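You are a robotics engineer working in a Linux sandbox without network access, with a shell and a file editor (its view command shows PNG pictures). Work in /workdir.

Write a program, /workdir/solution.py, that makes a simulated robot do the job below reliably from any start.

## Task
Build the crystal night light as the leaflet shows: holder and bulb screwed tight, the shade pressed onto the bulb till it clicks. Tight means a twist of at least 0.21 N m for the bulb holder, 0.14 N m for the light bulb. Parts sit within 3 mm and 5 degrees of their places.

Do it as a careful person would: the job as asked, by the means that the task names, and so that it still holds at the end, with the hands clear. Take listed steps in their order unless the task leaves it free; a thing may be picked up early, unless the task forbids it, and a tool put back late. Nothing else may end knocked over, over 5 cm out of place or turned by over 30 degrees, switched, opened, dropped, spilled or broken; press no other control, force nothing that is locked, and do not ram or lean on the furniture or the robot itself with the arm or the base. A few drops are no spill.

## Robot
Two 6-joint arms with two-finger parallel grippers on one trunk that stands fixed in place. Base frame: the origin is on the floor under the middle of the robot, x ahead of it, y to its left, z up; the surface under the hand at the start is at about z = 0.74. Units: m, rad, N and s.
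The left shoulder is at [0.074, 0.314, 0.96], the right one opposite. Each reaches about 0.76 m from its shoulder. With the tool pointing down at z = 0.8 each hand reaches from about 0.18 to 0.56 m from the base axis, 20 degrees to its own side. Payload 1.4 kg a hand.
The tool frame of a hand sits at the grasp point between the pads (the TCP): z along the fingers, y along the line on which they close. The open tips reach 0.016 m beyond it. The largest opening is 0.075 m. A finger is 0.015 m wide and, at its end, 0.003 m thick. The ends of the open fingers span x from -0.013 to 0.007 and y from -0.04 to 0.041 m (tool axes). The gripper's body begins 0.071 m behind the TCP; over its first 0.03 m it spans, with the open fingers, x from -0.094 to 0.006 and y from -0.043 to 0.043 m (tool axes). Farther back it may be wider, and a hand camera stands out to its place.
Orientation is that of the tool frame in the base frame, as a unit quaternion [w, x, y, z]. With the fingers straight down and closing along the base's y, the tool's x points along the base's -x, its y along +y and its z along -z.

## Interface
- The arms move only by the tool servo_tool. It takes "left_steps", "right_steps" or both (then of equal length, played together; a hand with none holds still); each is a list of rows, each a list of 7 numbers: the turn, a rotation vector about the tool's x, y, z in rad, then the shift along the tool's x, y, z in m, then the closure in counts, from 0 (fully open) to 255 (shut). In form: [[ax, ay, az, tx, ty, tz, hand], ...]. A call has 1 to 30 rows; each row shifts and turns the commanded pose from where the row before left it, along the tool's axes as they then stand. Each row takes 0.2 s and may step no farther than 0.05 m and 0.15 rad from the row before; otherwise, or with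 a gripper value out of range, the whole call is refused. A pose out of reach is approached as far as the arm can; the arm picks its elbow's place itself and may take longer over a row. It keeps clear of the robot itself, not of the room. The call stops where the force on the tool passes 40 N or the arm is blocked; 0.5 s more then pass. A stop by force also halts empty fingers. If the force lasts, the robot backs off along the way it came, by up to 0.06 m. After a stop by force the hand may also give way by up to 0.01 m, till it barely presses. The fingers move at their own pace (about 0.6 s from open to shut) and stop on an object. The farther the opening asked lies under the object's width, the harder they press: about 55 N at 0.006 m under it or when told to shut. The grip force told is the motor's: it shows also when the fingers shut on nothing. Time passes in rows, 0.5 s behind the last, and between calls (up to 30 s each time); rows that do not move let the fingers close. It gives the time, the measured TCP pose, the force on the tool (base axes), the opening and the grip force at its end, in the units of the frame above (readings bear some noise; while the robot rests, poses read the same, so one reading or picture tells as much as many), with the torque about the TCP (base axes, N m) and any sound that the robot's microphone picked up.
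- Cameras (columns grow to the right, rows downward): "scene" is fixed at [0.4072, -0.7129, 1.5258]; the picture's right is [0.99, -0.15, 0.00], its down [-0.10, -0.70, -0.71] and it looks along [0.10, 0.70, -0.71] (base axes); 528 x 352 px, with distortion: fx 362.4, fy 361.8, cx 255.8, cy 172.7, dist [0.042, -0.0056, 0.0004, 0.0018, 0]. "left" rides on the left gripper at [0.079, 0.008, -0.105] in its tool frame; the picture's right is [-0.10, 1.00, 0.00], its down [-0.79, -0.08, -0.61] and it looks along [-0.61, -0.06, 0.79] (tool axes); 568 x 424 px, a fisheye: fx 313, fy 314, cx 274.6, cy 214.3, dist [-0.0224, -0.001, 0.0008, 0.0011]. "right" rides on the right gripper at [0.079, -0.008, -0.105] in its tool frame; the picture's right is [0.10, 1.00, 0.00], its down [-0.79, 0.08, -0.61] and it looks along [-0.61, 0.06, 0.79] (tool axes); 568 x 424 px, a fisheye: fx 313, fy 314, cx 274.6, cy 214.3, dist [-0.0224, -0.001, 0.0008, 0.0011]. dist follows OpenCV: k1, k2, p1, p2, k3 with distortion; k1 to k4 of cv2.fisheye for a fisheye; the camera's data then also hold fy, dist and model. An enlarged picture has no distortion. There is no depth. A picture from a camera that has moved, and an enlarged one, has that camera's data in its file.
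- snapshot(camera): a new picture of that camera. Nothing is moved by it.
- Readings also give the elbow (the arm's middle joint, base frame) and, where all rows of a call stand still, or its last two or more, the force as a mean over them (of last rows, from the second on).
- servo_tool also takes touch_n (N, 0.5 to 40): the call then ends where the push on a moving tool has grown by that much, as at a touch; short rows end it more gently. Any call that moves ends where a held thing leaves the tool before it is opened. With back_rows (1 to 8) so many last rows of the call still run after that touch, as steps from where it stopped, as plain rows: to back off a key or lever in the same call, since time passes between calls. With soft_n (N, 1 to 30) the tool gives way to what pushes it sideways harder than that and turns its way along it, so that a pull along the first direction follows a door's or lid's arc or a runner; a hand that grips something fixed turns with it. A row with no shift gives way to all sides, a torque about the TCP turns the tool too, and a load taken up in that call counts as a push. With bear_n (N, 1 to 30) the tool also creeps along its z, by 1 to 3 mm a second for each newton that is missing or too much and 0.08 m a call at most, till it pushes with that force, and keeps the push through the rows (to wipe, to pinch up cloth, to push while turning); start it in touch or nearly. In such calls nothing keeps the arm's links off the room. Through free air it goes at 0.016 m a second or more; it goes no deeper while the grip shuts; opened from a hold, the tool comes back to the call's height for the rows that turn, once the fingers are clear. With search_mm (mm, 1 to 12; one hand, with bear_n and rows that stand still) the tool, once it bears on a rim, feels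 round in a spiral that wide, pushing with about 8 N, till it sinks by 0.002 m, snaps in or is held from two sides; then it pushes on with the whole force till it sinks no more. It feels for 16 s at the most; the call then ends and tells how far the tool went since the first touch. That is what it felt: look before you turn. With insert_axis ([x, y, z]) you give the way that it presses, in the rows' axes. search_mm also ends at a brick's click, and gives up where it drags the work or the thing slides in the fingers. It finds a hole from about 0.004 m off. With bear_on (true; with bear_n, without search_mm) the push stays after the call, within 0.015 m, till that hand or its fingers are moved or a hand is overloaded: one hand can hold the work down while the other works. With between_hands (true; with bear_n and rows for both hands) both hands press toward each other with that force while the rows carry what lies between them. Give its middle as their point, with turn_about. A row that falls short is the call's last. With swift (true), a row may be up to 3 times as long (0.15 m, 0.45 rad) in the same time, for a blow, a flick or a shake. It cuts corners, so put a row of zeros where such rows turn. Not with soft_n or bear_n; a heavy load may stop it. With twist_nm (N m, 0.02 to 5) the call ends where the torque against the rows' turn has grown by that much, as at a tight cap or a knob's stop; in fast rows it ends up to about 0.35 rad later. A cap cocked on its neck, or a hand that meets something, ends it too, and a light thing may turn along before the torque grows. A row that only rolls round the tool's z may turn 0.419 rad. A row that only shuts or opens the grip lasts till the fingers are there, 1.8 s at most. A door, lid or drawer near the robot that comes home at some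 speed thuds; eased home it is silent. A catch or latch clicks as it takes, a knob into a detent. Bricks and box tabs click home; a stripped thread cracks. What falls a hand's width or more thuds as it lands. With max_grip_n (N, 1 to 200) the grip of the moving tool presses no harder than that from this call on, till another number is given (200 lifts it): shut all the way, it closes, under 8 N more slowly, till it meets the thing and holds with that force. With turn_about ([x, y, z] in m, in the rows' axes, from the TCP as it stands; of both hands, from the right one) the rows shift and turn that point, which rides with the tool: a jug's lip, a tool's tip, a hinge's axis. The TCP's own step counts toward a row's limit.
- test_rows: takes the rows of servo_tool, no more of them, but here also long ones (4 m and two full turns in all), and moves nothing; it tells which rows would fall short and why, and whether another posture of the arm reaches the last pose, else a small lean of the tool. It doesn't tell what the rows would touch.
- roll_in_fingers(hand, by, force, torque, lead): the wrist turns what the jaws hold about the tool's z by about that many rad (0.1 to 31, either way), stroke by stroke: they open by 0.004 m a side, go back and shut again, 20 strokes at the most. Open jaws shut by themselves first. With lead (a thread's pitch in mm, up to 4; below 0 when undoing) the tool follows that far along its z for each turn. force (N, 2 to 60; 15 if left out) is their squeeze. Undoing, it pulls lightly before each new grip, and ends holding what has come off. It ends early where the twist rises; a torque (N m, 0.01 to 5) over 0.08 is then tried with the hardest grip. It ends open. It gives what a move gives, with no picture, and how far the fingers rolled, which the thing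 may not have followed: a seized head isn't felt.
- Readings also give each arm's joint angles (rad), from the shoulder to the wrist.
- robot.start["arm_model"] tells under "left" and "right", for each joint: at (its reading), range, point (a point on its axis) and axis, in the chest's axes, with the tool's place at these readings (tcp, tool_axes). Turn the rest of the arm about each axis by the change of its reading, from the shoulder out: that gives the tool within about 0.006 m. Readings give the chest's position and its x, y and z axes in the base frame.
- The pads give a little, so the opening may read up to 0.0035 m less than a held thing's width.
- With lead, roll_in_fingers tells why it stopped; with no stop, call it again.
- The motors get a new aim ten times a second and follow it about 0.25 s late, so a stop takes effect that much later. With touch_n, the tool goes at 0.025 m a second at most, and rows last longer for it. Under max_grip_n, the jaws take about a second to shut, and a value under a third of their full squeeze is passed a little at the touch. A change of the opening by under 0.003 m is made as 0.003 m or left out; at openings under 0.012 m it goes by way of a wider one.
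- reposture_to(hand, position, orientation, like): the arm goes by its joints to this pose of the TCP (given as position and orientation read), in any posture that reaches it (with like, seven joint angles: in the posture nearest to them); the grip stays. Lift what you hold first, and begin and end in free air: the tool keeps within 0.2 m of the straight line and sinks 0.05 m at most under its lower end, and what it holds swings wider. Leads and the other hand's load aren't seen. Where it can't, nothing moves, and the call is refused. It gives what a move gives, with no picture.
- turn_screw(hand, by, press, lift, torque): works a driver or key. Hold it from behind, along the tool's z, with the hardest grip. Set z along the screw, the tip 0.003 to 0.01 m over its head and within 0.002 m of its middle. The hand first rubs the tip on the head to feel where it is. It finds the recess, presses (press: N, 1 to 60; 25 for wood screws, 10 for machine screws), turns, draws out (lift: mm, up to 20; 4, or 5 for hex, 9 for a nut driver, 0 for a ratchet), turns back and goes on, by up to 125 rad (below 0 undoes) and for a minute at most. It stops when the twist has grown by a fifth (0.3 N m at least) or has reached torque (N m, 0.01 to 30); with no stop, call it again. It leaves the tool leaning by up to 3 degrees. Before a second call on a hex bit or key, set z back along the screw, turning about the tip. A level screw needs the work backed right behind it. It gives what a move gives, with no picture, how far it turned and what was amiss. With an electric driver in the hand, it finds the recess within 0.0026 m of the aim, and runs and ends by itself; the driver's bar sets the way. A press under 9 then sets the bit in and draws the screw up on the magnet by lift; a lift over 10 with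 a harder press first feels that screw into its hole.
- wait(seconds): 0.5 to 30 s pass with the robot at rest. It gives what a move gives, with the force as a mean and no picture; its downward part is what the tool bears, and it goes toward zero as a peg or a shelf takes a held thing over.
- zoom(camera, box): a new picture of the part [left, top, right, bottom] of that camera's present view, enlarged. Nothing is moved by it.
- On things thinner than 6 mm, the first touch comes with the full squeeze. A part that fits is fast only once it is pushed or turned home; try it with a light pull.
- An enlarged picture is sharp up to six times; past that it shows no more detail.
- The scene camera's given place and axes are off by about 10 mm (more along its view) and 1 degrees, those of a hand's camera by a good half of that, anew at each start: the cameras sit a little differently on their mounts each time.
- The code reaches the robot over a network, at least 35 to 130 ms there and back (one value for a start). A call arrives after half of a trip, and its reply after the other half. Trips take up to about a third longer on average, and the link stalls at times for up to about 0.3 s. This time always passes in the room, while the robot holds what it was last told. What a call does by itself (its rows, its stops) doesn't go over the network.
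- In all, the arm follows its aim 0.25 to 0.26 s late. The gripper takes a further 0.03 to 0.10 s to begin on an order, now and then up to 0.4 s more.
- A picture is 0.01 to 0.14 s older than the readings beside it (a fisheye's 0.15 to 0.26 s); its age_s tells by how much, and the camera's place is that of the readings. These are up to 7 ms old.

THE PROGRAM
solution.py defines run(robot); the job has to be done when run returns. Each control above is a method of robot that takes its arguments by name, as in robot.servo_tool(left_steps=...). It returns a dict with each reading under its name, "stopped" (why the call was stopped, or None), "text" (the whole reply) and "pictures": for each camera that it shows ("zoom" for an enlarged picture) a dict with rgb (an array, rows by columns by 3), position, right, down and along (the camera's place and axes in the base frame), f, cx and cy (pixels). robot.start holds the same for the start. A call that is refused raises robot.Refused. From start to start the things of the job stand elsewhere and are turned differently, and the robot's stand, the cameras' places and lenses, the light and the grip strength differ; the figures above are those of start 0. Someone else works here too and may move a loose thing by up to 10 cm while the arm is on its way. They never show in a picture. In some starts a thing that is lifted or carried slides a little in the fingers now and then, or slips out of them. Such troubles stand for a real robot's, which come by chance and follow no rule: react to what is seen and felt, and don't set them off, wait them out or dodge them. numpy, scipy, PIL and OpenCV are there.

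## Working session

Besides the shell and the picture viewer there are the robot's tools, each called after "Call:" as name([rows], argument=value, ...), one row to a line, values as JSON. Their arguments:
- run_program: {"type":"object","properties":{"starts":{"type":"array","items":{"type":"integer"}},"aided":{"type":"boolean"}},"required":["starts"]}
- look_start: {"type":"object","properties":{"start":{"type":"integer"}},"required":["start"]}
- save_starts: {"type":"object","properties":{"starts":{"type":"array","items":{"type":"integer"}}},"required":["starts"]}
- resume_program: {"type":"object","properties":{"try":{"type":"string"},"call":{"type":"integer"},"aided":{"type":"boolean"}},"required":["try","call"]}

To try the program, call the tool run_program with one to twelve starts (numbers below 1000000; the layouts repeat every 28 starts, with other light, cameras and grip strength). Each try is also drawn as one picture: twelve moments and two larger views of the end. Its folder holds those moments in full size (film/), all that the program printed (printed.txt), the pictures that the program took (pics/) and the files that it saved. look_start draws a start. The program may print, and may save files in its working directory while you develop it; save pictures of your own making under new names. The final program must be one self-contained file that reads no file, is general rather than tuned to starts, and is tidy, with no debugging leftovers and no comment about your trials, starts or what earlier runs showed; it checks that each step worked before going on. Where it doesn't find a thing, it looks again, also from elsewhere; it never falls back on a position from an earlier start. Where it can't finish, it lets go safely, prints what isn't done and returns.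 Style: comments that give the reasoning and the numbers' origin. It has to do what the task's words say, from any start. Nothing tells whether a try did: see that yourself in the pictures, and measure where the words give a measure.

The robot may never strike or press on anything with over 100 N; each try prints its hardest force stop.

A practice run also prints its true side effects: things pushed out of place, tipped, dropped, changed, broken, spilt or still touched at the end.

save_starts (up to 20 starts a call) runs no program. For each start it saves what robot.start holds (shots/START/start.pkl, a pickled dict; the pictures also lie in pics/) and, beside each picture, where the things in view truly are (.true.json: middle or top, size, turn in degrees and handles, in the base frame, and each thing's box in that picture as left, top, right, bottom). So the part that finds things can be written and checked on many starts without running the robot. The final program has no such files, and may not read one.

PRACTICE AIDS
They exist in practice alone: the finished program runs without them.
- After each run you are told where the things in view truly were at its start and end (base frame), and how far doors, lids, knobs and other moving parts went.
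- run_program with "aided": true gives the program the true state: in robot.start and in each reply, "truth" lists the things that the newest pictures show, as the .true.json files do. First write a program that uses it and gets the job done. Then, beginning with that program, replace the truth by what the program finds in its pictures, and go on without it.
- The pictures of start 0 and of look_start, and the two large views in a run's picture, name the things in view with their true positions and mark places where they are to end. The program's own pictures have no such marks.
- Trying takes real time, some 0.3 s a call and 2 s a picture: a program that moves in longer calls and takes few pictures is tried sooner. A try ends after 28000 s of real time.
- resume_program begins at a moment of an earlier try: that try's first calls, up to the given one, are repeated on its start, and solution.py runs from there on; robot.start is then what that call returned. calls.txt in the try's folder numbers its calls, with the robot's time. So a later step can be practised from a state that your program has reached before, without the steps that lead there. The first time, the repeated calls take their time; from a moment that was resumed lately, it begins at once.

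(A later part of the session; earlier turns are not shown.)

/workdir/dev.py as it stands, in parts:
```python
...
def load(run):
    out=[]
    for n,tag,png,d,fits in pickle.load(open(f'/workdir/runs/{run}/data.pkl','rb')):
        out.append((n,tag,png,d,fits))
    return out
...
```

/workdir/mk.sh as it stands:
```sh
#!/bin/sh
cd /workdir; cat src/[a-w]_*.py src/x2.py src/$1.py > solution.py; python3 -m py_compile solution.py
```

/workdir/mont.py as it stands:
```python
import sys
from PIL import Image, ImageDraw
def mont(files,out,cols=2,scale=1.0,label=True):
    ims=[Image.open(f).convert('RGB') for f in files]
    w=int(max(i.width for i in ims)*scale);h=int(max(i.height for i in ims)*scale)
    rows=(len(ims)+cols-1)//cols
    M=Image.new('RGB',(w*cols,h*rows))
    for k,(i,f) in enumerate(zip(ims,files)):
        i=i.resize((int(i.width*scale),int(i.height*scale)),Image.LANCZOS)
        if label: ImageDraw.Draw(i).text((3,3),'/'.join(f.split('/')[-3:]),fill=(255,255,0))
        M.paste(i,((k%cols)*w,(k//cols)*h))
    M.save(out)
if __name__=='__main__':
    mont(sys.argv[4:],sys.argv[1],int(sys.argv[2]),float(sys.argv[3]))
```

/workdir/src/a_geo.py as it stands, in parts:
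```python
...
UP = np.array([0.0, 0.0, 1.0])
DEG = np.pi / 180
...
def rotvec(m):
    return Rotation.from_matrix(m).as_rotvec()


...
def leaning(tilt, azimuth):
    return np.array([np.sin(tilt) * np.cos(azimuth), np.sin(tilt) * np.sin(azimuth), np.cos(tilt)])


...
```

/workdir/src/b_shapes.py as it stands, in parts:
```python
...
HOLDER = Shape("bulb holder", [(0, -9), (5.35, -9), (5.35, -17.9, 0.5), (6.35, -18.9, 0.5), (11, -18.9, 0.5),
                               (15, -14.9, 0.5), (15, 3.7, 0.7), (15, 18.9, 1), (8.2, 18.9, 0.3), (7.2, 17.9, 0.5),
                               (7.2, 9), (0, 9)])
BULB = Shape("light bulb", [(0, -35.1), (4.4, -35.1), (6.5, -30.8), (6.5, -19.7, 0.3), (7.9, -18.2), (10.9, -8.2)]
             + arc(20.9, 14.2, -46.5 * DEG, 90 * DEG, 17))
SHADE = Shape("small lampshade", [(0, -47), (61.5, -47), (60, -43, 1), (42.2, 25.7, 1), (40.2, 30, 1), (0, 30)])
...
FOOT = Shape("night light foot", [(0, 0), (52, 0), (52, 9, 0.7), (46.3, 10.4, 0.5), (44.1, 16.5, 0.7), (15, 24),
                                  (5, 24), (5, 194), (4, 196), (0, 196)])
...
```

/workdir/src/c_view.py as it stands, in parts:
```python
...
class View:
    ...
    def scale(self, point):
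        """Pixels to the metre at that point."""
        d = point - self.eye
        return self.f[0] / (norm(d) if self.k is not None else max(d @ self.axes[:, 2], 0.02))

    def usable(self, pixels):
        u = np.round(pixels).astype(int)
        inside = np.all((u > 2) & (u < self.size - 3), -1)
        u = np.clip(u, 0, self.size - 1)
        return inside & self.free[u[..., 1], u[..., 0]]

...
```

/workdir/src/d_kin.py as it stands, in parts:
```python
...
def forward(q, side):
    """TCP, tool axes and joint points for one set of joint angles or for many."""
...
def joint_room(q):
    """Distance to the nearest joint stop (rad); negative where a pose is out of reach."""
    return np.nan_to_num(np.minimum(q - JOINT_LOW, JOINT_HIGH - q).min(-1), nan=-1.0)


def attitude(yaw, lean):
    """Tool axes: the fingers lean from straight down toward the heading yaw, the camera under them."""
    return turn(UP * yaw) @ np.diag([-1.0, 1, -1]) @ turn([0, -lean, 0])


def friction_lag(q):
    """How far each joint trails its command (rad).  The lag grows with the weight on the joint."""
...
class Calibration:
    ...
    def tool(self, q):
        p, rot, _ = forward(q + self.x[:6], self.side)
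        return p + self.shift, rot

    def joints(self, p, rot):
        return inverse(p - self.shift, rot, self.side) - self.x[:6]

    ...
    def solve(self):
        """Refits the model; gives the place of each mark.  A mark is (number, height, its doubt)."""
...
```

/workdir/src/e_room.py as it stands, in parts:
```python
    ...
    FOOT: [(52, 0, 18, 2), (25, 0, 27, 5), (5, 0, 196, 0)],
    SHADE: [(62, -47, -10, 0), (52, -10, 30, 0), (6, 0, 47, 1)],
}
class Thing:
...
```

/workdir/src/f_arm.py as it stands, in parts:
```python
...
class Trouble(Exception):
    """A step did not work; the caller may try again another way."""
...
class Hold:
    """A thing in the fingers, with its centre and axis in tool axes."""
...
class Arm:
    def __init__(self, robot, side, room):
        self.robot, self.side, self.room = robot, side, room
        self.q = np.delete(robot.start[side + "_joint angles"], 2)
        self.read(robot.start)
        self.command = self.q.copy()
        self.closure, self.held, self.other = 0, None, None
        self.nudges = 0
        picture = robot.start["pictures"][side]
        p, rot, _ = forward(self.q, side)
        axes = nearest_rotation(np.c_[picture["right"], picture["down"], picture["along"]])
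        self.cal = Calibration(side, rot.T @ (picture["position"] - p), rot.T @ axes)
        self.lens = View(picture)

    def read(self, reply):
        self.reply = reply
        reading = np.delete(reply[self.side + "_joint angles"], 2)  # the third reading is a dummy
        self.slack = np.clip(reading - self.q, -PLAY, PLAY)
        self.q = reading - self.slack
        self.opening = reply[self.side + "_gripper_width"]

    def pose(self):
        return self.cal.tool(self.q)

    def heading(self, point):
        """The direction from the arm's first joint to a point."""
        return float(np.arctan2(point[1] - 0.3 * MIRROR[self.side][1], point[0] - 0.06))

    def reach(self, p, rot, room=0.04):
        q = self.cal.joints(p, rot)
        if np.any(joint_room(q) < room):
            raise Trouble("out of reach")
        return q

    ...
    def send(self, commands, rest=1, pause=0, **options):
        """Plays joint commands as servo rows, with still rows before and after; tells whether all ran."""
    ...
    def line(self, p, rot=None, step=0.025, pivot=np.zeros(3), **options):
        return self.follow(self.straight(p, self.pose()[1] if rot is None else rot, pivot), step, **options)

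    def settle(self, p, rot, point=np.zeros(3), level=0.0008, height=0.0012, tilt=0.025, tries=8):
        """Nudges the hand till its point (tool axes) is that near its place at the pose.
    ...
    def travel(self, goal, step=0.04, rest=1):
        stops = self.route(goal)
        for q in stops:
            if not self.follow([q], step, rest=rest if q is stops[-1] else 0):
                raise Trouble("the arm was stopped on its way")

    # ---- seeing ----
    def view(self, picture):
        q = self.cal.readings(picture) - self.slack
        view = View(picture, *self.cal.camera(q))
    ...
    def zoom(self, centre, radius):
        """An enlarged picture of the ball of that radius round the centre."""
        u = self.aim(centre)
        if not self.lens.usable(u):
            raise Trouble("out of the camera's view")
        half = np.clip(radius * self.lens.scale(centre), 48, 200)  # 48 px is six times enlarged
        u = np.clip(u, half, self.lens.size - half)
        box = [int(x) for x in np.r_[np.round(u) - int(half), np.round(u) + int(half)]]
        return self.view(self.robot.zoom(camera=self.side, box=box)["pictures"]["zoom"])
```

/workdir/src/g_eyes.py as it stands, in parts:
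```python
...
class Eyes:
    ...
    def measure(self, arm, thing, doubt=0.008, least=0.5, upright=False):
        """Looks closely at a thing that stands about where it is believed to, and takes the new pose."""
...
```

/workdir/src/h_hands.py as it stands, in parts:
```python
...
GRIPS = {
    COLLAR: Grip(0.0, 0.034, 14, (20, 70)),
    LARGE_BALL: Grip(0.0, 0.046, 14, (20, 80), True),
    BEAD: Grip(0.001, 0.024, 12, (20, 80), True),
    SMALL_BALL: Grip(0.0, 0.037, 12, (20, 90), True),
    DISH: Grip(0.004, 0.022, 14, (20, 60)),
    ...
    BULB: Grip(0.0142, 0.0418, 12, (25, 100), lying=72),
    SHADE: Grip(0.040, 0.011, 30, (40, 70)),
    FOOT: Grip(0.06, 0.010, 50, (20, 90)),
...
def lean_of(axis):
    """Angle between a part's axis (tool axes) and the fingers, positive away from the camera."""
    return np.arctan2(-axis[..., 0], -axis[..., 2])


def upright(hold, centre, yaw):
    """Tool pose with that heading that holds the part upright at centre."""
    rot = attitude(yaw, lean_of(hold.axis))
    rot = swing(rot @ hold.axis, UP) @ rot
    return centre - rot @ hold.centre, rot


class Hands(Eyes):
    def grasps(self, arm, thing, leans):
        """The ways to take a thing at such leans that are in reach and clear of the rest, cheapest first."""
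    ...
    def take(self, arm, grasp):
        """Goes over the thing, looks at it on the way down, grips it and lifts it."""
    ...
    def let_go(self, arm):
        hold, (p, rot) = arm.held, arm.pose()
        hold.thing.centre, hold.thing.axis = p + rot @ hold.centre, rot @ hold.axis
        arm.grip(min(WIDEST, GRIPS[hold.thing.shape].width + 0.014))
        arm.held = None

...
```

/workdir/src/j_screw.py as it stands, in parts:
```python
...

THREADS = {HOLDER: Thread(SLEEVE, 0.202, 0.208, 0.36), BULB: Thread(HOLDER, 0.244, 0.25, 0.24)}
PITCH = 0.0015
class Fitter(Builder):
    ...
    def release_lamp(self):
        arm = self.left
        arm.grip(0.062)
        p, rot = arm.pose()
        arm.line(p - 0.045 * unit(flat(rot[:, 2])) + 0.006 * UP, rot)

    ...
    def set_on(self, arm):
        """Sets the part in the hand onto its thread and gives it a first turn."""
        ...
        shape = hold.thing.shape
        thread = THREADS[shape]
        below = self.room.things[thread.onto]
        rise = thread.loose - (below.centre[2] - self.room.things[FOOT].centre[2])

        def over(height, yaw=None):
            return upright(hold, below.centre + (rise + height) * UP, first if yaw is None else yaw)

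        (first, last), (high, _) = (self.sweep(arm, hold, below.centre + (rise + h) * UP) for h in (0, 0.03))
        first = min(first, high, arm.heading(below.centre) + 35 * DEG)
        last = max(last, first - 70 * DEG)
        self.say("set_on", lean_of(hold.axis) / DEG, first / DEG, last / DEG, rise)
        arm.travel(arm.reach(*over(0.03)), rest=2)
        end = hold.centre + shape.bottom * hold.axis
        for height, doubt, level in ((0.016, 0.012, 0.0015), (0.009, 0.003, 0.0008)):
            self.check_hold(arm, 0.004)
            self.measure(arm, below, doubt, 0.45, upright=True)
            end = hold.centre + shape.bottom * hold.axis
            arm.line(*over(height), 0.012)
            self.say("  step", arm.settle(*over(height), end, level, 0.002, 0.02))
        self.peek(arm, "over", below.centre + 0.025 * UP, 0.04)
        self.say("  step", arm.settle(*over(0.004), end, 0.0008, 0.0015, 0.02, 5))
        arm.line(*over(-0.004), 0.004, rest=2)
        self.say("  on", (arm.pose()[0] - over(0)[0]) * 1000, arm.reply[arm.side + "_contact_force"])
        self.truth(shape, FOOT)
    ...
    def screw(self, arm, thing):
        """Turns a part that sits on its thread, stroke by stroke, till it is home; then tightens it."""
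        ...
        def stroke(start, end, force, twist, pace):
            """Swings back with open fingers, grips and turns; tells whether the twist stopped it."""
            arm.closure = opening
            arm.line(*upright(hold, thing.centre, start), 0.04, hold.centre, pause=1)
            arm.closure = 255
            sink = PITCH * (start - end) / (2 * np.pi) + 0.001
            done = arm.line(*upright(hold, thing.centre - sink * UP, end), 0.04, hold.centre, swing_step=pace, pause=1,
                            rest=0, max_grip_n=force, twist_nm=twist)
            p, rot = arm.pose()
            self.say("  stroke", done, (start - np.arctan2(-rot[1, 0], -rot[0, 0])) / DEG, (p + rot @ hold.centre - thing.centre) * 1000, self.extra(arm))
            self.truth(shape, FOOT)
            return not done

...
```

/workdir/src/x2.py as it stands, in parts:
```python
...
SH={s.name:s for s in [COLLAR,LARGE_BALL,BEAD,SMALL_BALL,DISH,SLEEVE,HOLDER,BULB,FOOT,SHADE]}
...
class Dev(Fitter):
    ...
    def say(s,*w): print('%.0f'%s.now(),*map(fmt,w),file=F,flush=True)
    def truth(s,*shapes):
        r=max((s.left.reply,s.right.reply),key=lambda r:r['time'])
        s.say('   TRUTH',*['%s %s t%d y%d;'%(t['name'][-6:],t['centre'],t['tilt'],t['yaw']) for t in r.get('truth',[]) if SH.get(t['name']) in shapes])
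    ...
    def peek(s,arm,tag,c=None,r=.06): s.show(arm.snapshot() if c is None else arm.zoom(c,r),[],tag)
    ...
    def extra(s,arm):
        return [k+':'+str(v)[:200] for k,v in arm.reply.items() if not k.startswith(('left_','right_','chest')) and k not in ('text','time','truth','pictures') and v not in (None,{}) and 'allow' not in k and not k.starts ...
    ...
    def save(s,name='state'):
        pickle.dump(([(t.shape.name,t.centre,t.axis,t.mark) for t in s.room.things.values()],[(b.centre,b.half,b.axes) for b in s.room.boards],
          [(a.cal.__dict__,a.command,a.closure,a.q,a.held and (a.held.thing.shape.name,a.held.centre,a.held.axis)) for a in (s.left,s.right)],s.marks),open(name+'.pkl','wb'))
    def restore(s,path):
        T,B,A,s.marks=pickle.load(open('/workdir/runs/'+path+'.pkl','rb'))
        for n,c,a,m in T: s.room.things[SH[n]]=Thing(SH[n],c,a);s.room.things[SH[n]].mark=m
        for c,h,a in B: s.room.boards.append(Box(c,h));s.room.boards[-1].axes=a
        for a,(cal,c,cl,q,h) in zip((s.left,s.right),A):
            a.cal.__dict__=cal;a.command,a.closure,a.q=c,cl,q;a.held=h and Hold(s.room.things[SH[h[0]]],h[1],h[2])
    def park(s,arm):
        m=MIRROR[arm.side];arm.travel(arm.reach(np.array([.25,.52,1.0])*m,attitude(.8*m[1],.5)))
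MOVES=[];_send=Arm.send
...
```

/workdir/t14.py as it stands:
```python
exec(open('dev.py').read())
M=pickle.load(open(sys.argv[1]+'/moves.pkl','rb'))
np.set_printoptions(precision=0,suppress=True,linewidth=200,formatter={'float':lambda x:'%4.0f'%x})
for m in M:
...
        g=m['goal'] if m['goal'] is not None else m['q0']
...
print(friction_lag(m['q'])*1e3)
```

```bash
cd /workdir && tail -6 runs/028_start19/calls.txt
python3 - <<'E'
s=open('src/f_arm.py').read()
s=s.replace('''        if not self.lens.usable(u):
            raise Trouble("out of the camera's view")
        half = np.clip(radius * self.lens.scale(centre), 48, 200)  # 48 px is six times enlarged
''','''        half = np.clip(radius * self.lens.scale(centre), 48, 200)  # 48 px is six times enlarged
        if np.any(np.abs(u - self.lens.size / 2) > self.lens.size / 2 + half / 2):
            raise Trouble("out of the camera's view")
''')
open('src/f_arm.py','w').write(s)
s=open('src/j_screw.py').read()
s=s.replace("for h in (0, 0.03))","for h in (0, 0.024))").replace("arm.reach(*over(0.03))","arm.reach(*over(0.024))").replace("self.measure(arm, below, doubt, 0.45, upright=True)","self.measure(arm, below, doubt, 0.4, upright=True)")
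s=s.replace('''(p + rot @ hold.centre - thing.centre) * 1000, self.extra(arm))''','''(p + rot @ hold.centre - thing.centre) * 1000, arm.reply["right_torque"][2], rotvec(arm.cal.tool(arm.command)[1] @ rot.T)[2], self.extra(arm))''').replace('''self.extra(arm))
            self.truth(shape, FOOT)''','''self.extra(arm))
            self.truth(shape, FOOT, HOLDER)''')
open('src/j_screw.py','w').write(s)
E
cat > src/e16.py <<'E'
def experiment(j):
    j.restore('028_start19/bulb');R=j.right;L=j.left;b=j.room.things[BULB]
    j.set_on(R);j.save('set');j.twists=(.16,.2,.24,.3);j.force=25;j.screw(R,b);j.save()
E
./mk.sh e16
```

```text
469 674.1 s servo_tool
470 675.5 s servo_tool
471 675.5 s zoom
472 678.0 s servo_tool
473 680.9 s servo_tool
474 681.0 s zoom
```

Call:
resume_program(try="028_start19", call=471, aided=true)

```text
start 19: the program ran to its end; ended at 828 s after 66 calls; force stops 0; side effects: lamp ball big is still touched; picture: runs/029_start19/film.png
truly, at the start (base frame, m): night light foot middle [0.42, 0.024, 0.838], turned 45.0 degrees; bronze collar middle [0.533, 0.413, 0.751], turned -98.0 degrees; large crystal ball middle [0.284, 0.37, 0.769], turned 177.0 degrees; brass bead middle [0.428, 0.474, 0.746], turned -15.0 degrees; small crystal ball middle [0.501, 0.273, 0.764], turned 1.0 degrees; drip dish middle [0.385, 0.339, 0.759], turned -121.0 degrees; candle sleeve middle [0.413, 0.226, 0.767], turned 69.0 degrees; bulb holder middle [0.449, -0.145, 0.763], turned -100.0 degrees; light bulb middle [0.289, -0.176, 0.764], turned -59.0 degrees; small lampshade middle [0.434, -0.317, 0.795], turned -70.0 degrees; crystal ball board middle [0.405, 0.309, 0.749], turned -83.0 degrees; lampshade board middle [0.389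, -0.208, 0.751], turned -96.0 degrees; folded blue t-shirt middle [0.415, -0.66, 0.771], turned -89.0 degrees; folded blue t-shirt middle [0.425, -0.655, 0.75], turned -91.0 degrees
truly, at the end (base frame, m): night light foot middle [0.407, 0.022, 0.838], turned 16.0 degrees; bronze collar middle [0.407, 0.022, 0.77], turned -172.0 degrees; large crystal ball middle [0.407, 0.023, 0.797], turned 33.0 degrees; brass bead middle [0.407, 0.022, 0.824], turned -112.0 degrees; small crystal ball middle [0.407, 0.023, 0.846], turned -66.0 degrees; drip dish middle [0.407, 0.023, 0.874], turned -175.0 degrees; candle sleeve middle [0.407, 0.022, 0.904], turned -3.0 degrees; bulb holder middle [0.407, 0.022, 0.942], turned -136.0 degrees; light bulb middle [0.407, 0.022, 0.98], turned 122.0 degrees; small lampshade middle [0.434, -0.317, 0.795], turned -70.0 degrees; lampshade board middle [0.389, -0.208, 0.751], turned -96.0 degrees; crystal ball board middle [0.405, 0.309, 0.749], turned -83.0 degrees; night light leaflet middle [0.767, 0.047, 0.873], turned -76.0 degrees
```

```bash
cd /workdir && cat runs/029_start19/log.txt | cut -c1-200
```

```text
675 set_on 93.17 77.93 7.935 0.04825
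681 #0 t bulb 0.73/0.96 hold [0.58 0.08 0.9 ] 0.5686 [13.21 -0.05  4.69] 93.63 -0.4555
681 #1 holder 0.86/0.61 measure [ 0.39  0.08 -1.32] 0.7575
691   step 0.4863
691 #2 t bulb 0.71/0.96 hold [ 0.02 -0.02 -0.02] 0.07406 [13.23 -0.07  4.67] 93.7 -0.4672
691 #3 holder 0.92/0.66 measure [ 0.14 -0.1  -0.99] 0.7119
696   step 0.6613
696 #4 over
698   step 0.9585
700   on [1.32 2.51 3.24] [-1.1, -0.7, 2.9]
700    TRUTH t foot [0.409, 0.024, 0.838] t0 y18; t bulb [0.41, 0.026, 0.992] t3 y168;
700 #5 on
704   turned True [-0.92  1.43 -0.27]
704    TRUTH t foot [0.409, 0.024, 0.838] t0 y18; t bulb [0.409, 0.024, 0.988] t0 y100;
706    TRUTH t foot [0.409, 0.024, 0.838] t0 y18; t bulb [0.409, 0.024, 0.988] t0 y100;
706 screw 50 130
710 #6 t bulb 0.80/0.91 measure [-1.48 -1.62  0.26] 0.6875
714 #7 t bulb 0.70/0.87 measure [ 1.58  0.13 -2.62] 1.123
722   stroke True 123.2 [ 0.29 -0.08  0.64] 0.06 -0.07916 []
722    TRUTH t foot [0.409, 0.024, 0.838] t0 y18; holder [0.409, 0.024, 0.942] t0 y-133; t bulb [0.409, 0.024, 0.987] t0 y-23;
734   stroke True 125.4 [ 1.92  0.15 -4.33] 0.06 -0.05875 []
734    TRUTH t foot [0.409, 0.024, 0.838] t0 y18; holder [0.409, 0.024, 0.942] t0 y-134; t bulb [0.408, 0.023, 0.986] t0 y-152;
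744   stroke True 123.8 [ 1.82  0.   -1.99] 0.05 -0.07212 []
744    TRUTH t foot [0.408, 0.023, 0.838] t0 y18; holder [0.408, 0.023, 0.942] t0 y-134; t bulb [0.408, 0.023, 0.985] t0 y82;
756   stroke True 125.9 [ 0.38 -0.14 -4.45] 0.03 -0.05143 []
756    TRUTH t foot [0.408, 0.023, 0.838] t0 y18; holder [0.408, 0.023, 0.942] t0 y-134; t bulb [0.408, 0.023, 0.984] t0 y-49;
760 #8 t bulb 0.79/0.80 measure [-1.7  -2.22 -7.73] 1.426
769   stroke True 127.4 [ 0.22  2.48 -7.64] 0.12 -0.04346 []
769    TRUTH t foot [0.408, 0.023, 0.838] t0 y18; holder [0.408, 0.023, 0.942] t0 y-134; t bulb [0.408, 0.023, 0.983] t0 y-171;
780   stroke True 124.7 [-0.29  3.07  0.76] 0.09 -0.07835 []
780    TRUTH t foot [0.408, 0.023, 0.838] t0 y18; holder [0.408, 0.023, 0.942] t0 y-134; t bulb [0.408, 0.023, 0.982] t0 y60;
790   stroke True 123.8 [1.5  2.13 1.45] 0.05 -0.0773 []
790    TRUTH t foot [0.408, 0.023, 0.838] t0 y18; holder [0.408, 0.023, 0.942] t0 y-134; t bulb [0.408, 0.023, 0.981] t0 y-65;
801   stroke True 124.8 [-1.33  2.86  0.98] 0.06 -0.07151 []
801    TRUTH t foot [0.408, 0.023, 0.838] t0 y18; holder [0.408, 0.023, 0.942] t0 y-134; t bulb [0.408, 0.023, 0.98] t0 y165;
806 #9 t bulb 0.72/0.83 measure [2.05 2.26 1.76] 1.1
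  STOP stopped in row 8 (right hand): the torque grew by the amount asked; the commanded pose is now the measured one
811   stroke False 29.14 [ 2.19 -0.94  2.33] -0.32 0 []
811    TRUTH t foot [0.408, 0.023, 0.838] t0 y17; holder [0.408, 0.023, 0.942] t0 y-134; t bulb [0.408, 0.023, 0.98] t0 y129;
  STOP stopped in row 4 (right hand): the torque grew by the amount asked; the commanded pose is now the measured one
815   stroke False -1.138 [ 1.02 -0.46 -2.98] -0.08 0 []
815    TRUTH t foot [0.408, 0.023, 0.838] t0 y17; holder [0.408, 0.023, 0.942] t0 y-134; t bulb [0.408, 0.023, 0.98] t0 y127;
  STOP stopped in row 4 (right hand): the torque grew by the amount asked; the commanded pose is now the measured one
818   stroke False 0.5387 [ 0.39 -1.73  2.92] -0.16 0 []
818    TRUTH t foot [0.408, 0.023, 0.838] t0 y17; holder [0.408, 0.023, 0.942] t0 y-134; t bulb [0.407, 0.023, 0.98] t0 y125;
  STOP stopped in row 5 (right hand): the torque grew by the amount asked; the commanded pose is now the measured one
822   stroke False 1.796 [-0.83 -3.76 -5.06] -0.12 0 []
822    TRUTH t foot [0.408, 0.023, 0.838] t0 y17; holder [0.408, 0.023, 0.942] t0 y-134; t bulb [0.408, 0.023, 0.98] t0 y124;
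  STOP stopped in row 5 (right hand): the torque grew by the amount asked; the commanded pose is now the measured one
825   stroke False -0.6322 [-0.43  0.42 -0.56] 0 0 []
825    TRUTH t foot [0.407, 0.022, 0.838] t0 y16; holder [0.406, 0.022, 0.942] t0 y-136; t bulb [0.406, 0.023, 0.98] t0 y122;
828 #10 t bulb 0.81/0.83 measure [-2.08 -2.15  0.7 ] 0.6677
```

```bash
cd /workdir && tail -2 runs/029_start19/calls.txt
sed -i 's/Thread(HOLDER, 0.244, 0.25, 0.24)/Thread(HOLDER, 0.240, 0.248, 0.26)/' src/j_screw.py
cat > src/e17.py <<'E'
def jac(q,side):
    p,rot,_=forward(q,side);J=np.zeros((6,6))
    for i in range(6):
        d=np.zeros(6);d[i]=1e-5;p1,r1,_=forward(q+d,side);J[:3,i]=(p1-p)/1e-5;J[3:,i]=rotvec(r1@rot.T)/1e-5
    return J
def experiment(j):
    j.restore('029_start19/state');R=j.right;L=j.left;b=j.room.things[BULB];s=j.room.things[SHADE]
    bc=b.centre.copy();j.say('bulb',bc*1000)
    j.release_lamp();y=L.heading(bc)
    L.travel(L.reach(np.r_[bc[:2],1.03]-.17*leaning(np.pi/2,y),attitude(y,80*DEG)),rest=2)
    G=j.grasps(R,s,GRIPS[SHADE].leans);j.say('grasps',len(G),[(g.kind,round(g.cost,1)) for g in G[:30:3]])
    def yaw_for(h):
        o=[(min(joint_room(R.cal.joints(*upright(h,bc+z*UP,y))) for z in (.04,.1)),y) for y in R.heading(bc)+np.arange(-60,61,10)*DEG];return max(o)
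    G=[g for g in G if yaw_for(g.hold)[0]>.12];g=min(G,key=lambda g:g.cost+lean_of(g.hold.axis));j.say(g.kind,yaw_for(g.hold))
    try: j.take(R,g)
    except Trouble as e:
        j.say('trouble',e)
        if not R.held: raise
    h=R.held;j.truth(SHADE);y=yaw_for(h)[1];over=lambda z:upright(h,bc+z*UP,y)
    R.travel(R.reach(*over(.1)),rest=2);R.settle(*over(.1),h.centre,.0015,.003,.02);j.truth(SHADE,BULB);j.save('over')
    def look():
        p,rot=R.pose();sc=Thing(SHADE,p+rot@h.centre,rot@h.axis)
        try:
            j.measure(L,sc,.015,.1);t=Thing(HOLDER,j.room.things[HOLDER].centre,UP);j.measure(L,t,.012,.1,upright=True);j.say('left sees',(sc.centre-t.centre)*1000,sc.axis)
        except Trouble as e: j.say(e)
    look();j.peek(L,'whole');j.peek(R,'whole')
    for z in (.08,.06,.05,.04,.035,.03,.025,.02,.015,.01):
        R.line(*over(z),.008,rest=2);p,rot=R.pose();e=p+rot@h.centre-bc
        j.say('z',z,e*1000,R.reply['right_contact_force'],j.extra(R));j.truth(SHADE,BULB)
        if e[2]-z>.006: break
    look();j.save('sat')
    p0,rot0=R.pose();goal=over(0);K=np.array([80,80,80,10,10,10.]);J=jac(R.q,'right');base=R.command.copy();fix=np.zeros(6)
    for F in (4,8,12,16,20,24,28,32,36):
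        p,rot=R.pose();e=np.r_[(goal[0]-p)[:2],0,rotvec(goal[1]@rot.T)];fix+=.7*np.linalg.solve(J,e)
        ok=R.send(list(np.linspace(R.command,base+fix+J.T@[0,0,-F,0,0,0]/K,4)[1:]),rest=2);p,rot=R.pose()
        j.say('press',F,ok,(p+rot@h.centre-bc)*1000,rotvec(goal[1]@rot.T)/DEG,R.reply['right_contact_force'],R.reply['right_torque'],(R.command-R.q)*1000,j.extra(R));j.truth(SHADE,BULB)
        if not ok or 'click' in R.reply['text']: break
    j.say(R.reply['text'][-600:])
    R.send(list(np.linspace(R.command,R.q,4)[1:]));j.let_go(R);R.line(R.pose()[0]+.025*UP);j.truth(SHADE,BULB);look();j.save()
E
./mk.sh e17
```

```text
536 827.5 s servo_tool
537 827.6 s zoom
```

Call:
resume_program(try="029_start19", call=537, aided=true)

```text
start 19: the program ran to its end; ended at 859 s after 22 calls; force stops 0; side effects: none; picture: runs/030_start19/film.png
truly, at the start (base frame, m): night light foot middle [0.42, 0.024, 0.838], turned 45.0 degrees; bronze collar middle [0.533, 0.413, 0.751], turned -98.0 degrees; large crystal ball middle [0.284, 0.37, 0.769], turned 177.0 degrees; brass bead middle [0.428, 0.474, 0.746], turned -15.0 degrees; small crystal ball middle [0.501, 0.273, 0.764], turned 1.0 degrees; drip dish middle [0.385, 0.339, 0.759], turned -121.0 degrees; candle sleeve middle [0.413, 0.226, 0.767], turned 69.0 degrees; bulb holder middle [0.449, -0.145, 0.763], turned -100.0 degrees; light bulb middle [0.289, -0.176, 0.764], turned -59.0 degrees; small lampshade middle [0.434, -0.317, 0.795], turned -70.0 degrees; crystal ball board middle [0.405, 0.309, 0.749], turned -83.0 degrees; lampshade board middle [0.389, -0.208, 0.751], turned -96.0 degrees; folded blue t-shirt middle [0.415, -0.66, 0.771], turned -89.0 degrees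; folded blue t-shirt middle [0.425, -0.655, 0.75], turned -91.0 degrees
truly, at the end (base frame, m): night light foot middle [0.408, 0.023, 0.838], turned 17.0 degrees; bronze collar middle [0.408, 0.023, 0.77], turned -171.0 degrees; large crystal ball middle [0.408, 0.024, 0.797], turned 34.0 degrees; brass bead middle [0.408, 0.023, 0.824], turned -111.0 degrees; small crystal ball middle [0.408, 0.023, 0.846], turned -64.0 degrees; drip dish middle [0.408, 0.023, 0.874], turned -174.0 degrees; candle sleeve middle [0.408, 0.023, 0.904], turned -1.0 degrees; bulb holder middle [0.408, 0.023, 0.942], turned -134.0 degrees; light bulb middle [0.408, 0.023, 0.98], turned 126.0 degrees; small lampshade middle [0.456, -0.326, 0.794], turned -70.0 degrees; lampshade board middle [0.389, -0.208, 0.751], turned -96.0 degrees; crystal ball board middle [0.405, 0.309, 0.749], turned -83.0 degrees; folded blue t-shirt middle [0.415, -0.66, 0.771], turned -89.0 degrees; folded blue t-shirt middle [0.425, -0.655, 0.75], turned -91.0 degrees
```

```bash
cd /workdir && cat runs/030_start19/log.txt | cut -c1-260
```

```text
826 bulb [404.87  20.57 980.06]
830 grasps 424 [((55, np.int64(2)), np.float64(0.5)), ((40, np.int64(2)), np.float64(0.5)), ((50, np.int64(2)), np.float64(0.5)), ((60, np.int64(2)), np.float64(0.5)), ((50, np.int64(2)), np.float64(0.6)), ((60, np.int64(2)), np.float64(0.6)), ((50, np.int64(2
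830 (40, np.int64(2)) (np.float64(0.1340899546835186), np.float64(0.748894850978305))
836 #0 pshade 0.81/1.00 measure [ 2.56  0.5  -2.42] 0.2364
838 #1 pshade 0.82/0.97 measure [1.06 0.01 1.55] 0.1487
841 #2 pshade 0.82/0.96 measure [-0.43  0.33 -0.41] 0.1705
856 at grasp 2.958 8 [ 0.96  3.02 -0.61]
858 gripped 0 27.9 [24.5  -3.31 39.96] [25.71  0.   40.64]
859 trouble the small lampshade is not where it was
859    TRUTH pshade [0.456, -0.326, 0.794] t7 y-70;
Traceback (most recent call last):
  File "solution.py", line 1467, in run
    try: experiment(j)
         ~~~~~~~~~~^^^
  File "solution.py", line 1489, in experiment
    R.travel(R.reach(*over(.1)),rest=2);R.settle(*over(.1),h.centre,.0015,.003,.02);j.truth(SHADE,BULB);j.save('over')
             ~~~~~~~^^^^^^^^^^^
  File "solution.py", line 688, in reach
    raise Trouble("out of reach")
<run_path>.Trouble: out of reach
```

```bash
cd /workdir && ls runs/030_start19/film runs/030_start19/pics; python3 mont.py v/a.png 3 0.8 runs/030_start19/d00[012].jpg; python3 t14.py runs/030_start19 836 860 right | cut -c1-220 | head -30
```

```text
runs/030_start19/film:
00_675s.png
01_675s.png
02_711s.png
03_711s.png
04_754s.png
05_754s.png
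06_799s.png
07_799s.png
08_841s.png
09_841s.png
10_859s.png
11_859s.png

runs/030_start19/pics:
598_zoom.json
598_zoom.png
599_left.json
599_left.png
600_right.json
600_right.png
606_zoom.json
606_zoom.png
608_zoom.json
608_zoom.png
611_zoom.json
611_zoom.png
838 8 q [  -7   -8 2474   87 1686  116] want [ -40  297 -123 -189 -122 -150] err [  33 -187  193   15  120  147] lead [ -41  203 -209  -38 -133 -159]
841 8 q [  -7   23 2498   10 1688  116] want [ -33  218 -179  -60 -120 -146] err [  33 -187  203  -17  122  146] lead [ -41  204 -219  -21 -135 -158]
843 8 q [ -81  242 2366  -98 1542  -65] want [   0    0    0    0    0    0] err [ -74  219 -132 -108 -145 -181] lead [  -6  193 -264   46 -116 -129]
845 5 q [ -41   25 2259   27 1546   57] want [   0    0    0    0    0    0] err [  40 -217 -107  125    4  122] lead [  -2  178 -217   29 -120  -84]
847 6 q [ -22  163 2551   25 1528   57] want [   0    0    0    0    0    0] err [  19  138  292   -2  -18    0] lead [ -32  188 -206   30 -102 -178]
850 9 q [ -56  165 2345   43 1672  -65] want [   0    0    0    0    0    0] err [ -34    2 -206   18  144 -122] lead [ -14  186 -233   34  -84 -139]
852 5 q [ -36  219 2300   43 1600   85] want [   0    0    0    0    0    0] err [  20   54  -45    0  -72  150] lead [   4  191 -249   34 -119 -104]
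853 5 q [ -36  226 2293  -32 1576   -2] want [   0    0    0    0    0    0] err [   0    7   -7  -75  -25  -87] lead [   4  187 -242   25 -124 -131]
855 3 q [ -36  226 2293  -32 1572  -16] want [   0    0    0    0    0    0] err [   0    0    0    0   -3  -14] lead [   4  187 -242   77 -121 -135]
856 3 q [ -34  228 2293   18 1562  -20] want [   0    0    0    0    0    0] err [   2    2    0   50  -11   -4] lead [   2  185 -242   79 -110 -142]
858 0 q [ -34  229 2291   25 1562  -23] want [   0    0    0    0    0    0] err [   0    1   -2    7    0   -3] lead [   2  184 -240   72 -110 -139]
859 4 q [  -3  -78 2408  222 1564  -23] want [  -0  -98  -74  172   -0   -0] err [  31 -208  191   25    3    0] lead [ -29  192 -207   -2 -113 -139]
[   8   13   16   22   13   12]
```

View /workdir/v/a.png

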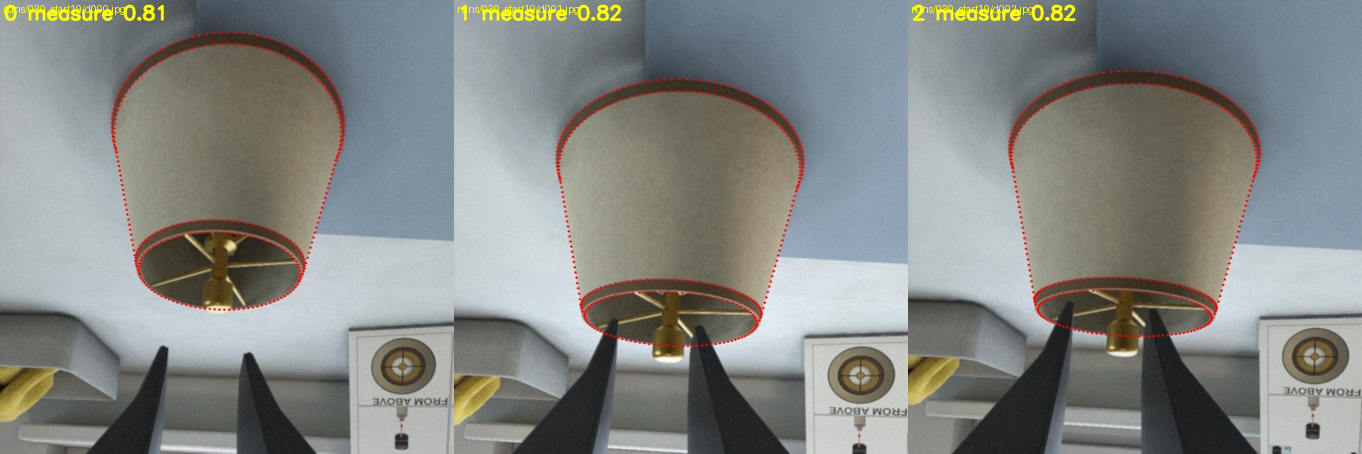

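```bash
cd /workdir && cat t14.py; cat > t17.py <<'E'
from dev import *
for m in pickle.load(open(f'runs/030_start19/moves.pkl','rb')):
    if m['t']<833 or m['side']=='left':continue
    f=lambda k:forward(m[k],m['side'])[0]*1000 if m[k] is not None else None
    print('%.0f'%m['t'],m['n'],m['q']*1000,'q',f('q'),'c',f('c'),m['F'])
E
python3 t17.py; python3 mont.py v/a.png 2 1.3 runs/030_start19/film/09*.png runs/030_start19/film/11*.png
```

```text
exec(open('dev.py').read())
M=pickle.load(open(sys.argv[1]+'/moves.pkl','rb'))
np.set_printoptions(precision=0,suppress=True,linewidth=200,formatter={'float':lambda x:'%4.0f'%x})
for m in M:
    if float(sys.argv[2])<m['t']<float(sys.argv[3]) and m['side']==(sys.argv[4] if len(sys.argv)>4 else 'left'):
        g=m['goal'] if m['goal'] is not None else m['q0']
        print('%3.0f'%m['t'],m['n'],'q',m['q']*1e3,'want',(g-m['q0'])*1e3,'err',(m['q']-g)*1e3,'lead',(m['c']-m['q'])*1e3)
print(friction_lag(m['q'])*1e3)
836 10 [   0.2 -118.8 2404.   261.2 1687.5  119. ] q [ 371.32 -314.1   883.99] c [ 427.14 -317.04  879.23] [2.0, 0.2, 0.3]
838 8 [  -6.8   -8.2 2474.    87.2 1685.5  116. ] q [ 374.52 -316.1   846.75] c [ 438.21 -317.01  846.81] [-1.9, 0.5, 0.8]
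841 8 [  -6.8   22.8 2498.    10.2 1687.5  116. ] q [ 378.83 -316.46  838.13] c [ 442.6  -317.18  837.82] [-1.9, 0.7, 0.9]
843 8 [ -80.8  241.8 2366.   -97.8 1542.5  -65. ] q [ 424.87 -327.69  816.13] c [ 491.62 -322.03  815.79] [-1.8, 0.5, 0.4]
845 5 [ -41.2   25.2 2259.    26.8 1546.5   57. ] q [ 458.74 -309.89  914.59] c [ 511.12 -296.84  920.54] [-0.3, 0.3, -2.5]
847 6 [ -22.2  162.8 2551.    25.2 1528.5   57. ] q [ 332.76 -296.52  784.51] c [ 381.64 -298.63  774.86] [-0.1, 0.1, 1.8]
850 9 [ -55.8  164.8 2345.    42.8 1672.5  -65. ] q [ 411.06 -339.36  834.99] c [ 469.84 -340.58  832.67] [-1.6, 0.4, 0.1]
852 5 [ -36.2  218.8 2300.    42.8 1600.5   85. ] q [ 423.65 -314.37  828.73] c [ 486.3  -299.51  827.47] [-2.9, -0.1, 0.0]
853 5 [ -36.2  225.8 2293.   -31.8 1575.5   -2. ] q [ 441.81 -314.7   835.96] c [ 504.38 -300.22  835.29] [-3.0, 0.3, -0.4]
855 3 [ -36.2  225.8 2293.   -31.8 1572.5  -16. ] q [ 441.81 -314.82  835.96] c [ 493.25 -300.63  829.44] [-1.4, -0.3, 0.1]
856 3 [ -34.2  227.8 2293.    17.8 1561.5  -20. ] q [ 430.73 -312.02  830.01] c [ 481.77 -300.74  824.17] [-1.7, 0.1, 0.0]
858 0 [ -34.2  228.8 2291.    24.8 1561.5  -23. ] q [ 429.81 -312.12  829.54] c [ 481.77 -300.74  824.17] [-1.2, 0.4, 0.1]
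859 4 [  -3.2  -77.8 2408.   221.8 1564.5  -23. ] q [ 375.47 -300.97  873.93] c [ 432.24 -299.16  878.67] [0.5, -0.2, -1.9]
```

View /workdir/v/a.png

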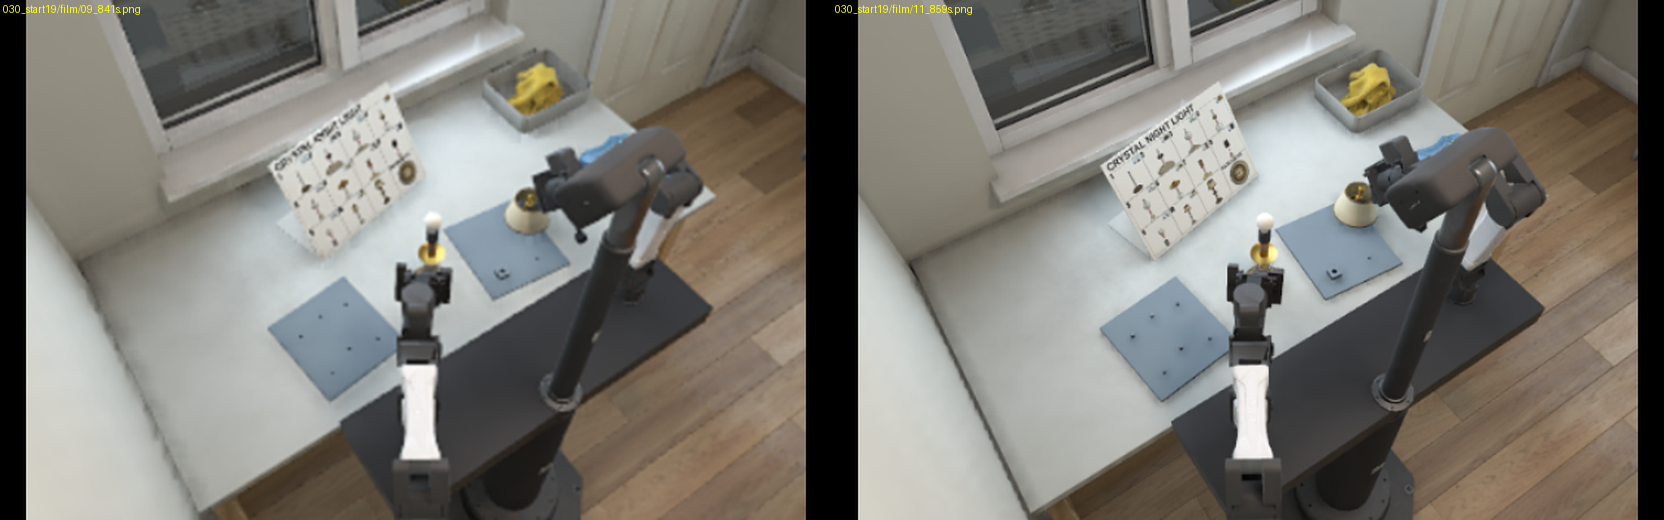

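```bash
cd /workdir && python3 t14.py runs/030_start19 0 837 right | cut -c1-220; python3 t14.py runs/029_start19 815 837 right | cut -c1-220; tail -25 runs/030_start19/calls.txt | head -12
```

```text
833 1 q [ 754  280 1317  809 1704  114] want [   0   19 -223  204    0    0] err [  43   30  -44   44  167  162] lead [ -32  -11   28  -18 -129 -126]
836 10 q [   0 -119 2404  261 1688  119] want [-796 -183  911 -602 -140 -146] err [  42 -216  176   55  124  151] lead [ -50  200 -160  -77 -137 -163]
[   8   13   16   22   13   12]
816 1 q [ 613  287 1605  551 1172 -386] want [   1   -2   -8   10   -0   13] err [  -1    0  -13   23  -15  -19] lead [   0  -20   -3    2   15   31]
818 24 q [ 617  273 1627  521 1210 -354] want [ 227   12   -1   -5  857  791] err [-223  -26   23  -24 -820 -759] lead [   0    0    0    0    0    0]
820 1 q [ 614  294 1615  547 1164 -386] want [  -3   14   -9    7  -22  -13] err [   1    7   -3   19  -24  -19] lead [  -9   13  -13    6   11    7]
822 24 q [ 617  284 1631  528 1216 -348] want [ 225    5  -11   -1  866  791] err [-223  -15   27  -17 -813 -753] lead [   0    0    0    0    0    0]
823 1 q [ 614  292 1614  530 1160 -386] want [  -3    3  -13    0  -29  -19] err [   1    5   -4    2  -27  -19] lead [  -9   15  -12   -2   14    7]
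825 24 q [ 614  279 1636  507 1186 -369] want [ 225    7  -10   16  869  791] err [-225  -20   32  -38 -844 -774] lead [   0    0    0    0    0    0]
828 4 q [ 711  231 1584  561 1536  -48] want [ 100  -58  -57   50  376  345] err [  -3   10    5    4  -25  -24] lead [  11  -28  -21   22   38   36]
[   8   19   16   26   13   12]
535 823.3 s servo_tool
536 825.6 s servo_tool
537 825.6 s zoom
538 825.7 s snapshot
539 825.7 s snapshot
540 826.7 s servo_tool
541 828.1 s servo_tool
542 830.4 s servo_tool
543 832.9 s servo_tool
544 835.9 s servo_tool
545 835.9 s zoom
546 838.4 s servo_tool
```

```bash
cd /workdir && python3 t14.py runs/030_start19 0 837 left | cut -c1-220; python3 t14.py runs/028_start19 0 837 left | cut -c1-220; diff <(cut -d' ' -f1- runs/029_start19/calls.txt | sed -n '465,537p') <(sed -n '465,537p' runs/030_start19/calls.txt) | head -30
```

```text
827 0 q [ 603  641 2474 -1083 1449   11] want [   0    0    0    0    0    0] err [   0    0    0   -2  -39   -5] lead [   4   15   -6    9   38   15]
828 3 q [ 581  568 2680 -1224 1388   -9] want [ -16  -77  191 -114  -15   -6] err [  -6    4   15  -27  -46  -14] lead [  -2  -24    1   -3   33    2]
830 7 q [ 476 -999 2778   23 1318  -13] want [ -33 -1544   93 1237   18   22] err [ -72  -23    5    9  -88  -26] lead [  64   17   11   22  101   38]
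[   8   13   16   22   13   12]
584 16 q [ 596  559 2662 -1198 1459   13] want [1425  724  721 -2143  -65    3] err [   2    2    1   -0  -20    1] lead [   6   16   15  -30    7   11]
585 3 q [ 595  591 2563 -1127 1484   10] want [  -7   32  -89   52   15   -2] err [   7   -0  -10   18   10   -1] lead [ -15   17   -6   12    3  -11]
587 3 q [ 603  636 2476 -1083 1486   11] want [   4   48  -79   23   -0    4] err [   4   -3   -8   21    2   -3] lead [   4   20   -8    9    1   15]
589 0 q [ 603  641 2474 -1081 1488   16] want [   0    0    0    0    0    0] err [   0    5   -2    2    2    5] lead [   4   15   -6    7   -1   10]
[   8   19   16   28   13   12]
16,44c16,44
< 480 684.9 s servo_tool
< 481 686.0 s servo_tool
< 482 687.2 s servo_tool
< 483 688.3 s servo_tool
< 484 689.5 s servo_tool
< 485 690.6 s servo_tool
< 486 690.7 s zoom
< 487 690.9 s zoom
< 488 692.2 s servo_tool
< 489 693.3 s servo_tool
< 490 694.5 s servo_tool
< 491 695.6 s servo_tool
< 492 695.7 s zoom
< 493 696.9 s servo_tool
< 494 698.0 s servo_tool
< 495 700.0 s servo_tool
< 496 700.0 s zoom
< 497 703.9 s servo_tool
< 498 704.8 s servo_tool
< 499 706.4 s servo_tool
< 500 707.5 s servo_tool
< 501 710.0 s servo_tool
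< 502 710.1 s zoom
< 503 711.4 s servo_tool
< 504 714.3 s servo_tool
< 505 714.4 s zoom
< 506 715.7 s servo_tool
< 507 721.8 s servo_tool
< 508 726.4 s servo_tool
```

```bash
cd /workdir
python3 - <<'E'
s=open('src/f_arm.py').read()
s=s.replace('''                self.command = self.q.copy()
                return False
''','''                # A stop sets the commands of both arms to where they stand.
                self.other.read(self.reply)
                self.command, self.other.command = self.q.copy(), self.other.q.copy()
                return False
''')
s=s.replace('''                raise Trouble("the arm was stopped on its way")
''','''                raise Trouble("the arm was stopped on its way")
        # The command can't be read back.  A miss that friction doesn't explain means it is elsewhere.
        miss, lag = self.q - goal, friction_lag(goal)
        self.command = self.command + miss - np.clip(miss, -lag, lag)
''')
open('src/f_arm.py','w').write(s)
s=open('src/x2.py').read()
s=s.replace('''a.held=h and Hold(s.room.things[SH[h[0]]],h[1],h[2])
''','''a.held=h and Hold(s.room.things[SH[h[0]]],h[1],h[2])
            r=s.robot.start;k=a.side+'_';a.read(s.robot.reposture_to(hand=a.side,position=list(r[k+'position']),orientation=list(r[k+'orientation']),like=list(r[k+'joint angles'])));a.command=np.delete(r[k+'joint angles'],2);s.say('resync',(a.q-q)*1000,(a.q-a.command)*1000)
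''')
open('src/x2.py','w').write(s)
E
./mk.sh e17
```

```text
(no output)
```

Call:
resume_program(try="029_start19", call=537, aided=true)

```text
start 19: the program ran to its end; ended at 850 s after 22 calls; force stops 0; side effects: lamp shade is still touched; picture: runs/031_start19/film.png
truly, at the start (base frame, m): night light foot middle [0.42, 0.024, 0.838], turned 45.0 degrees; bronze collar middle [0.533, 0.413, 0.751], turned -98.0 degrees; large crystal ball middle [0.284, 0.37, 0.769], turned 177.0 degrees; brass bead middle [0.428, 0.474, 0.746], turned -15.0 degrees; small crystal ball middle [0.501, 0.273, 0.764], turned 1.0 degrees; drip dish middle [0.385, 0.339, 0.759], turned -121.0 degrees; candle sleeve middle [0.413, 0.226, 0.767], turned 69.0 degrees; bulb holder middle [0.449, -0.145, 0.763], turned -100.0 degrees; light bulb middle [0.289, -0.176, 0.764], turned -59.0 degrees; small lampshade middle [0.434, -0.317, 0.795], turned -70.0 degrees; crystal ball board middle [0.405, 0.309, 0.749], turned -83.0 degrees; lampshade board middle [0.389, -0.208, 0.751], turned -96.0 degrees; folded blue t-shirt middle [0.415, -0.66, 0.771], turned -89.0 degrees; folded blue t-shirt middle [0.425, -0.655, 0.75], turned -91.0 degrees
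truly, at the end (base frame, m): night light foot middle [0.408, 0.023, 0.838], turned 17.0 degrees; bronze collar middle [0.408, 0.023, 0.77], turned -171.0 degrees; large crystal ball middle [0.408, 0.024, 0.797], turned 34.0 degrees; brass bead middle [0.408, 0.023, 0.824], turned -111.0 degrees; small crystal ball middle [0.408, 0.023, 0.846], turned -64.0 degrees; drip dish middle [0.408, 0.023, 0.874], turned -174.0 degrees; candle sleeve middle [0.408, 0.023, 0.904], turned -1.0 degrees; bulb holder middle [0.408, 0.023, 0.942], turned -134.0 degrees; light bulb middle [0.408, 0.023, 0.98], turned 126.0 degrees; small lampshade middle [0.429, -0.318, 0.835], turned -70.0 degrees; lampshade board middle [0.389, -0.208, 0.751], turned -96.0 degrees; folded blue t-shirt middle [0.415, -0.66, 0.771], turned -89.0 degrees; folded blue t-shirt middle [0.425, -0.655, 0.75], turned -91.0 degrees; crystal ball board middle [0.405, 0.309, 0.749], turned -83.0 degrees
```

```bash
cd /workdir && cat runs/031_start19/log.txt | cut -c1-260
```

```text
826 resync [  0.    0.    0.   -1.6 -39.   -5. ] [-3.2 -1.2 -1.   1.2  1.5  1. ]
827 resync [ 43.   10.6 -45.   49.  165.  155. ] [-5.2 -1.2  0.   0.8 -3.5 -1. ]
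827 bulb [404.87  20.57 980.06]
832 grasps 424 [((55, np.int64(2)), np.float64(0.5)), ((40, np.int64(2)), np.float64(0.5)), ((50, np.int64(2)), np.float64(0.5)), ((60, np.int64(2)), np.float64(0.5)), ((50, np.int64(2)), np.float64(0.6)), ((60, np.int64(2)), np.float64(0.6)), ((50, np.int64(2
832 (40, np.int64(2)) (np.float64(0.1340899546835186), np.float64(0.748894850978305))
837 #0 pshade 0.77/0.74 measure [ 3.34 -0.01 -1.69] 0.5649
839 #1 pshade 0.80/0.84 measure [ 0.03 -0.9  -0.02] 0.1511
840 #2 pshade 0.81/0.89 measure [-0.75 -0.39 -0.56] 0.1816
847 at grasp 0.9456 6 [ 0.81 -0.87  0.39]
849 gripped 0.0136 30.3 [27.08  0.68 40.32] [25.71  0.   40.64]
850 trouble the small lampshade is not where it was
850    TRUTH pshade [0.429, -0.318, 0.835] t0 y-70;
Traceback (most recent call last):
  File "solution.py", line 1473, in run
    try: experiment(j)
         ~~~~~~~~~~^^^
  File "solution.py", line 1495, in experiment
    R.travel(R.reach(*over(.1)),rest=2);R.settle(*over(.1),h.centre,.0015,.003,.02);j.truth(SHADE,BULB);j.save('over')
             ~~~~~~~^^^^^^^^^^^
  File "solution.py", line 688, in reach
    raise Trouble("out of reach")
<run_path>.Trouble: out of reach
```

```bash
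cd /workdir && sed -i 's/SHADE: Grip(0.040, 0.011, 30/SHADE: Grip(0.040, 0.0145, 30/' src/h_hands.py && sed -i 's/(6, 0, 47, 1)/(7.3, 0, 47, 1)/' src/e_room.py && sed -i 's/yaw_for(g.hold)\[0\]>.12\]/yaw_for(g.hold)[0]>.25]/' src/e17.py && ./mk.sh e17
```

```text
(no output)
```

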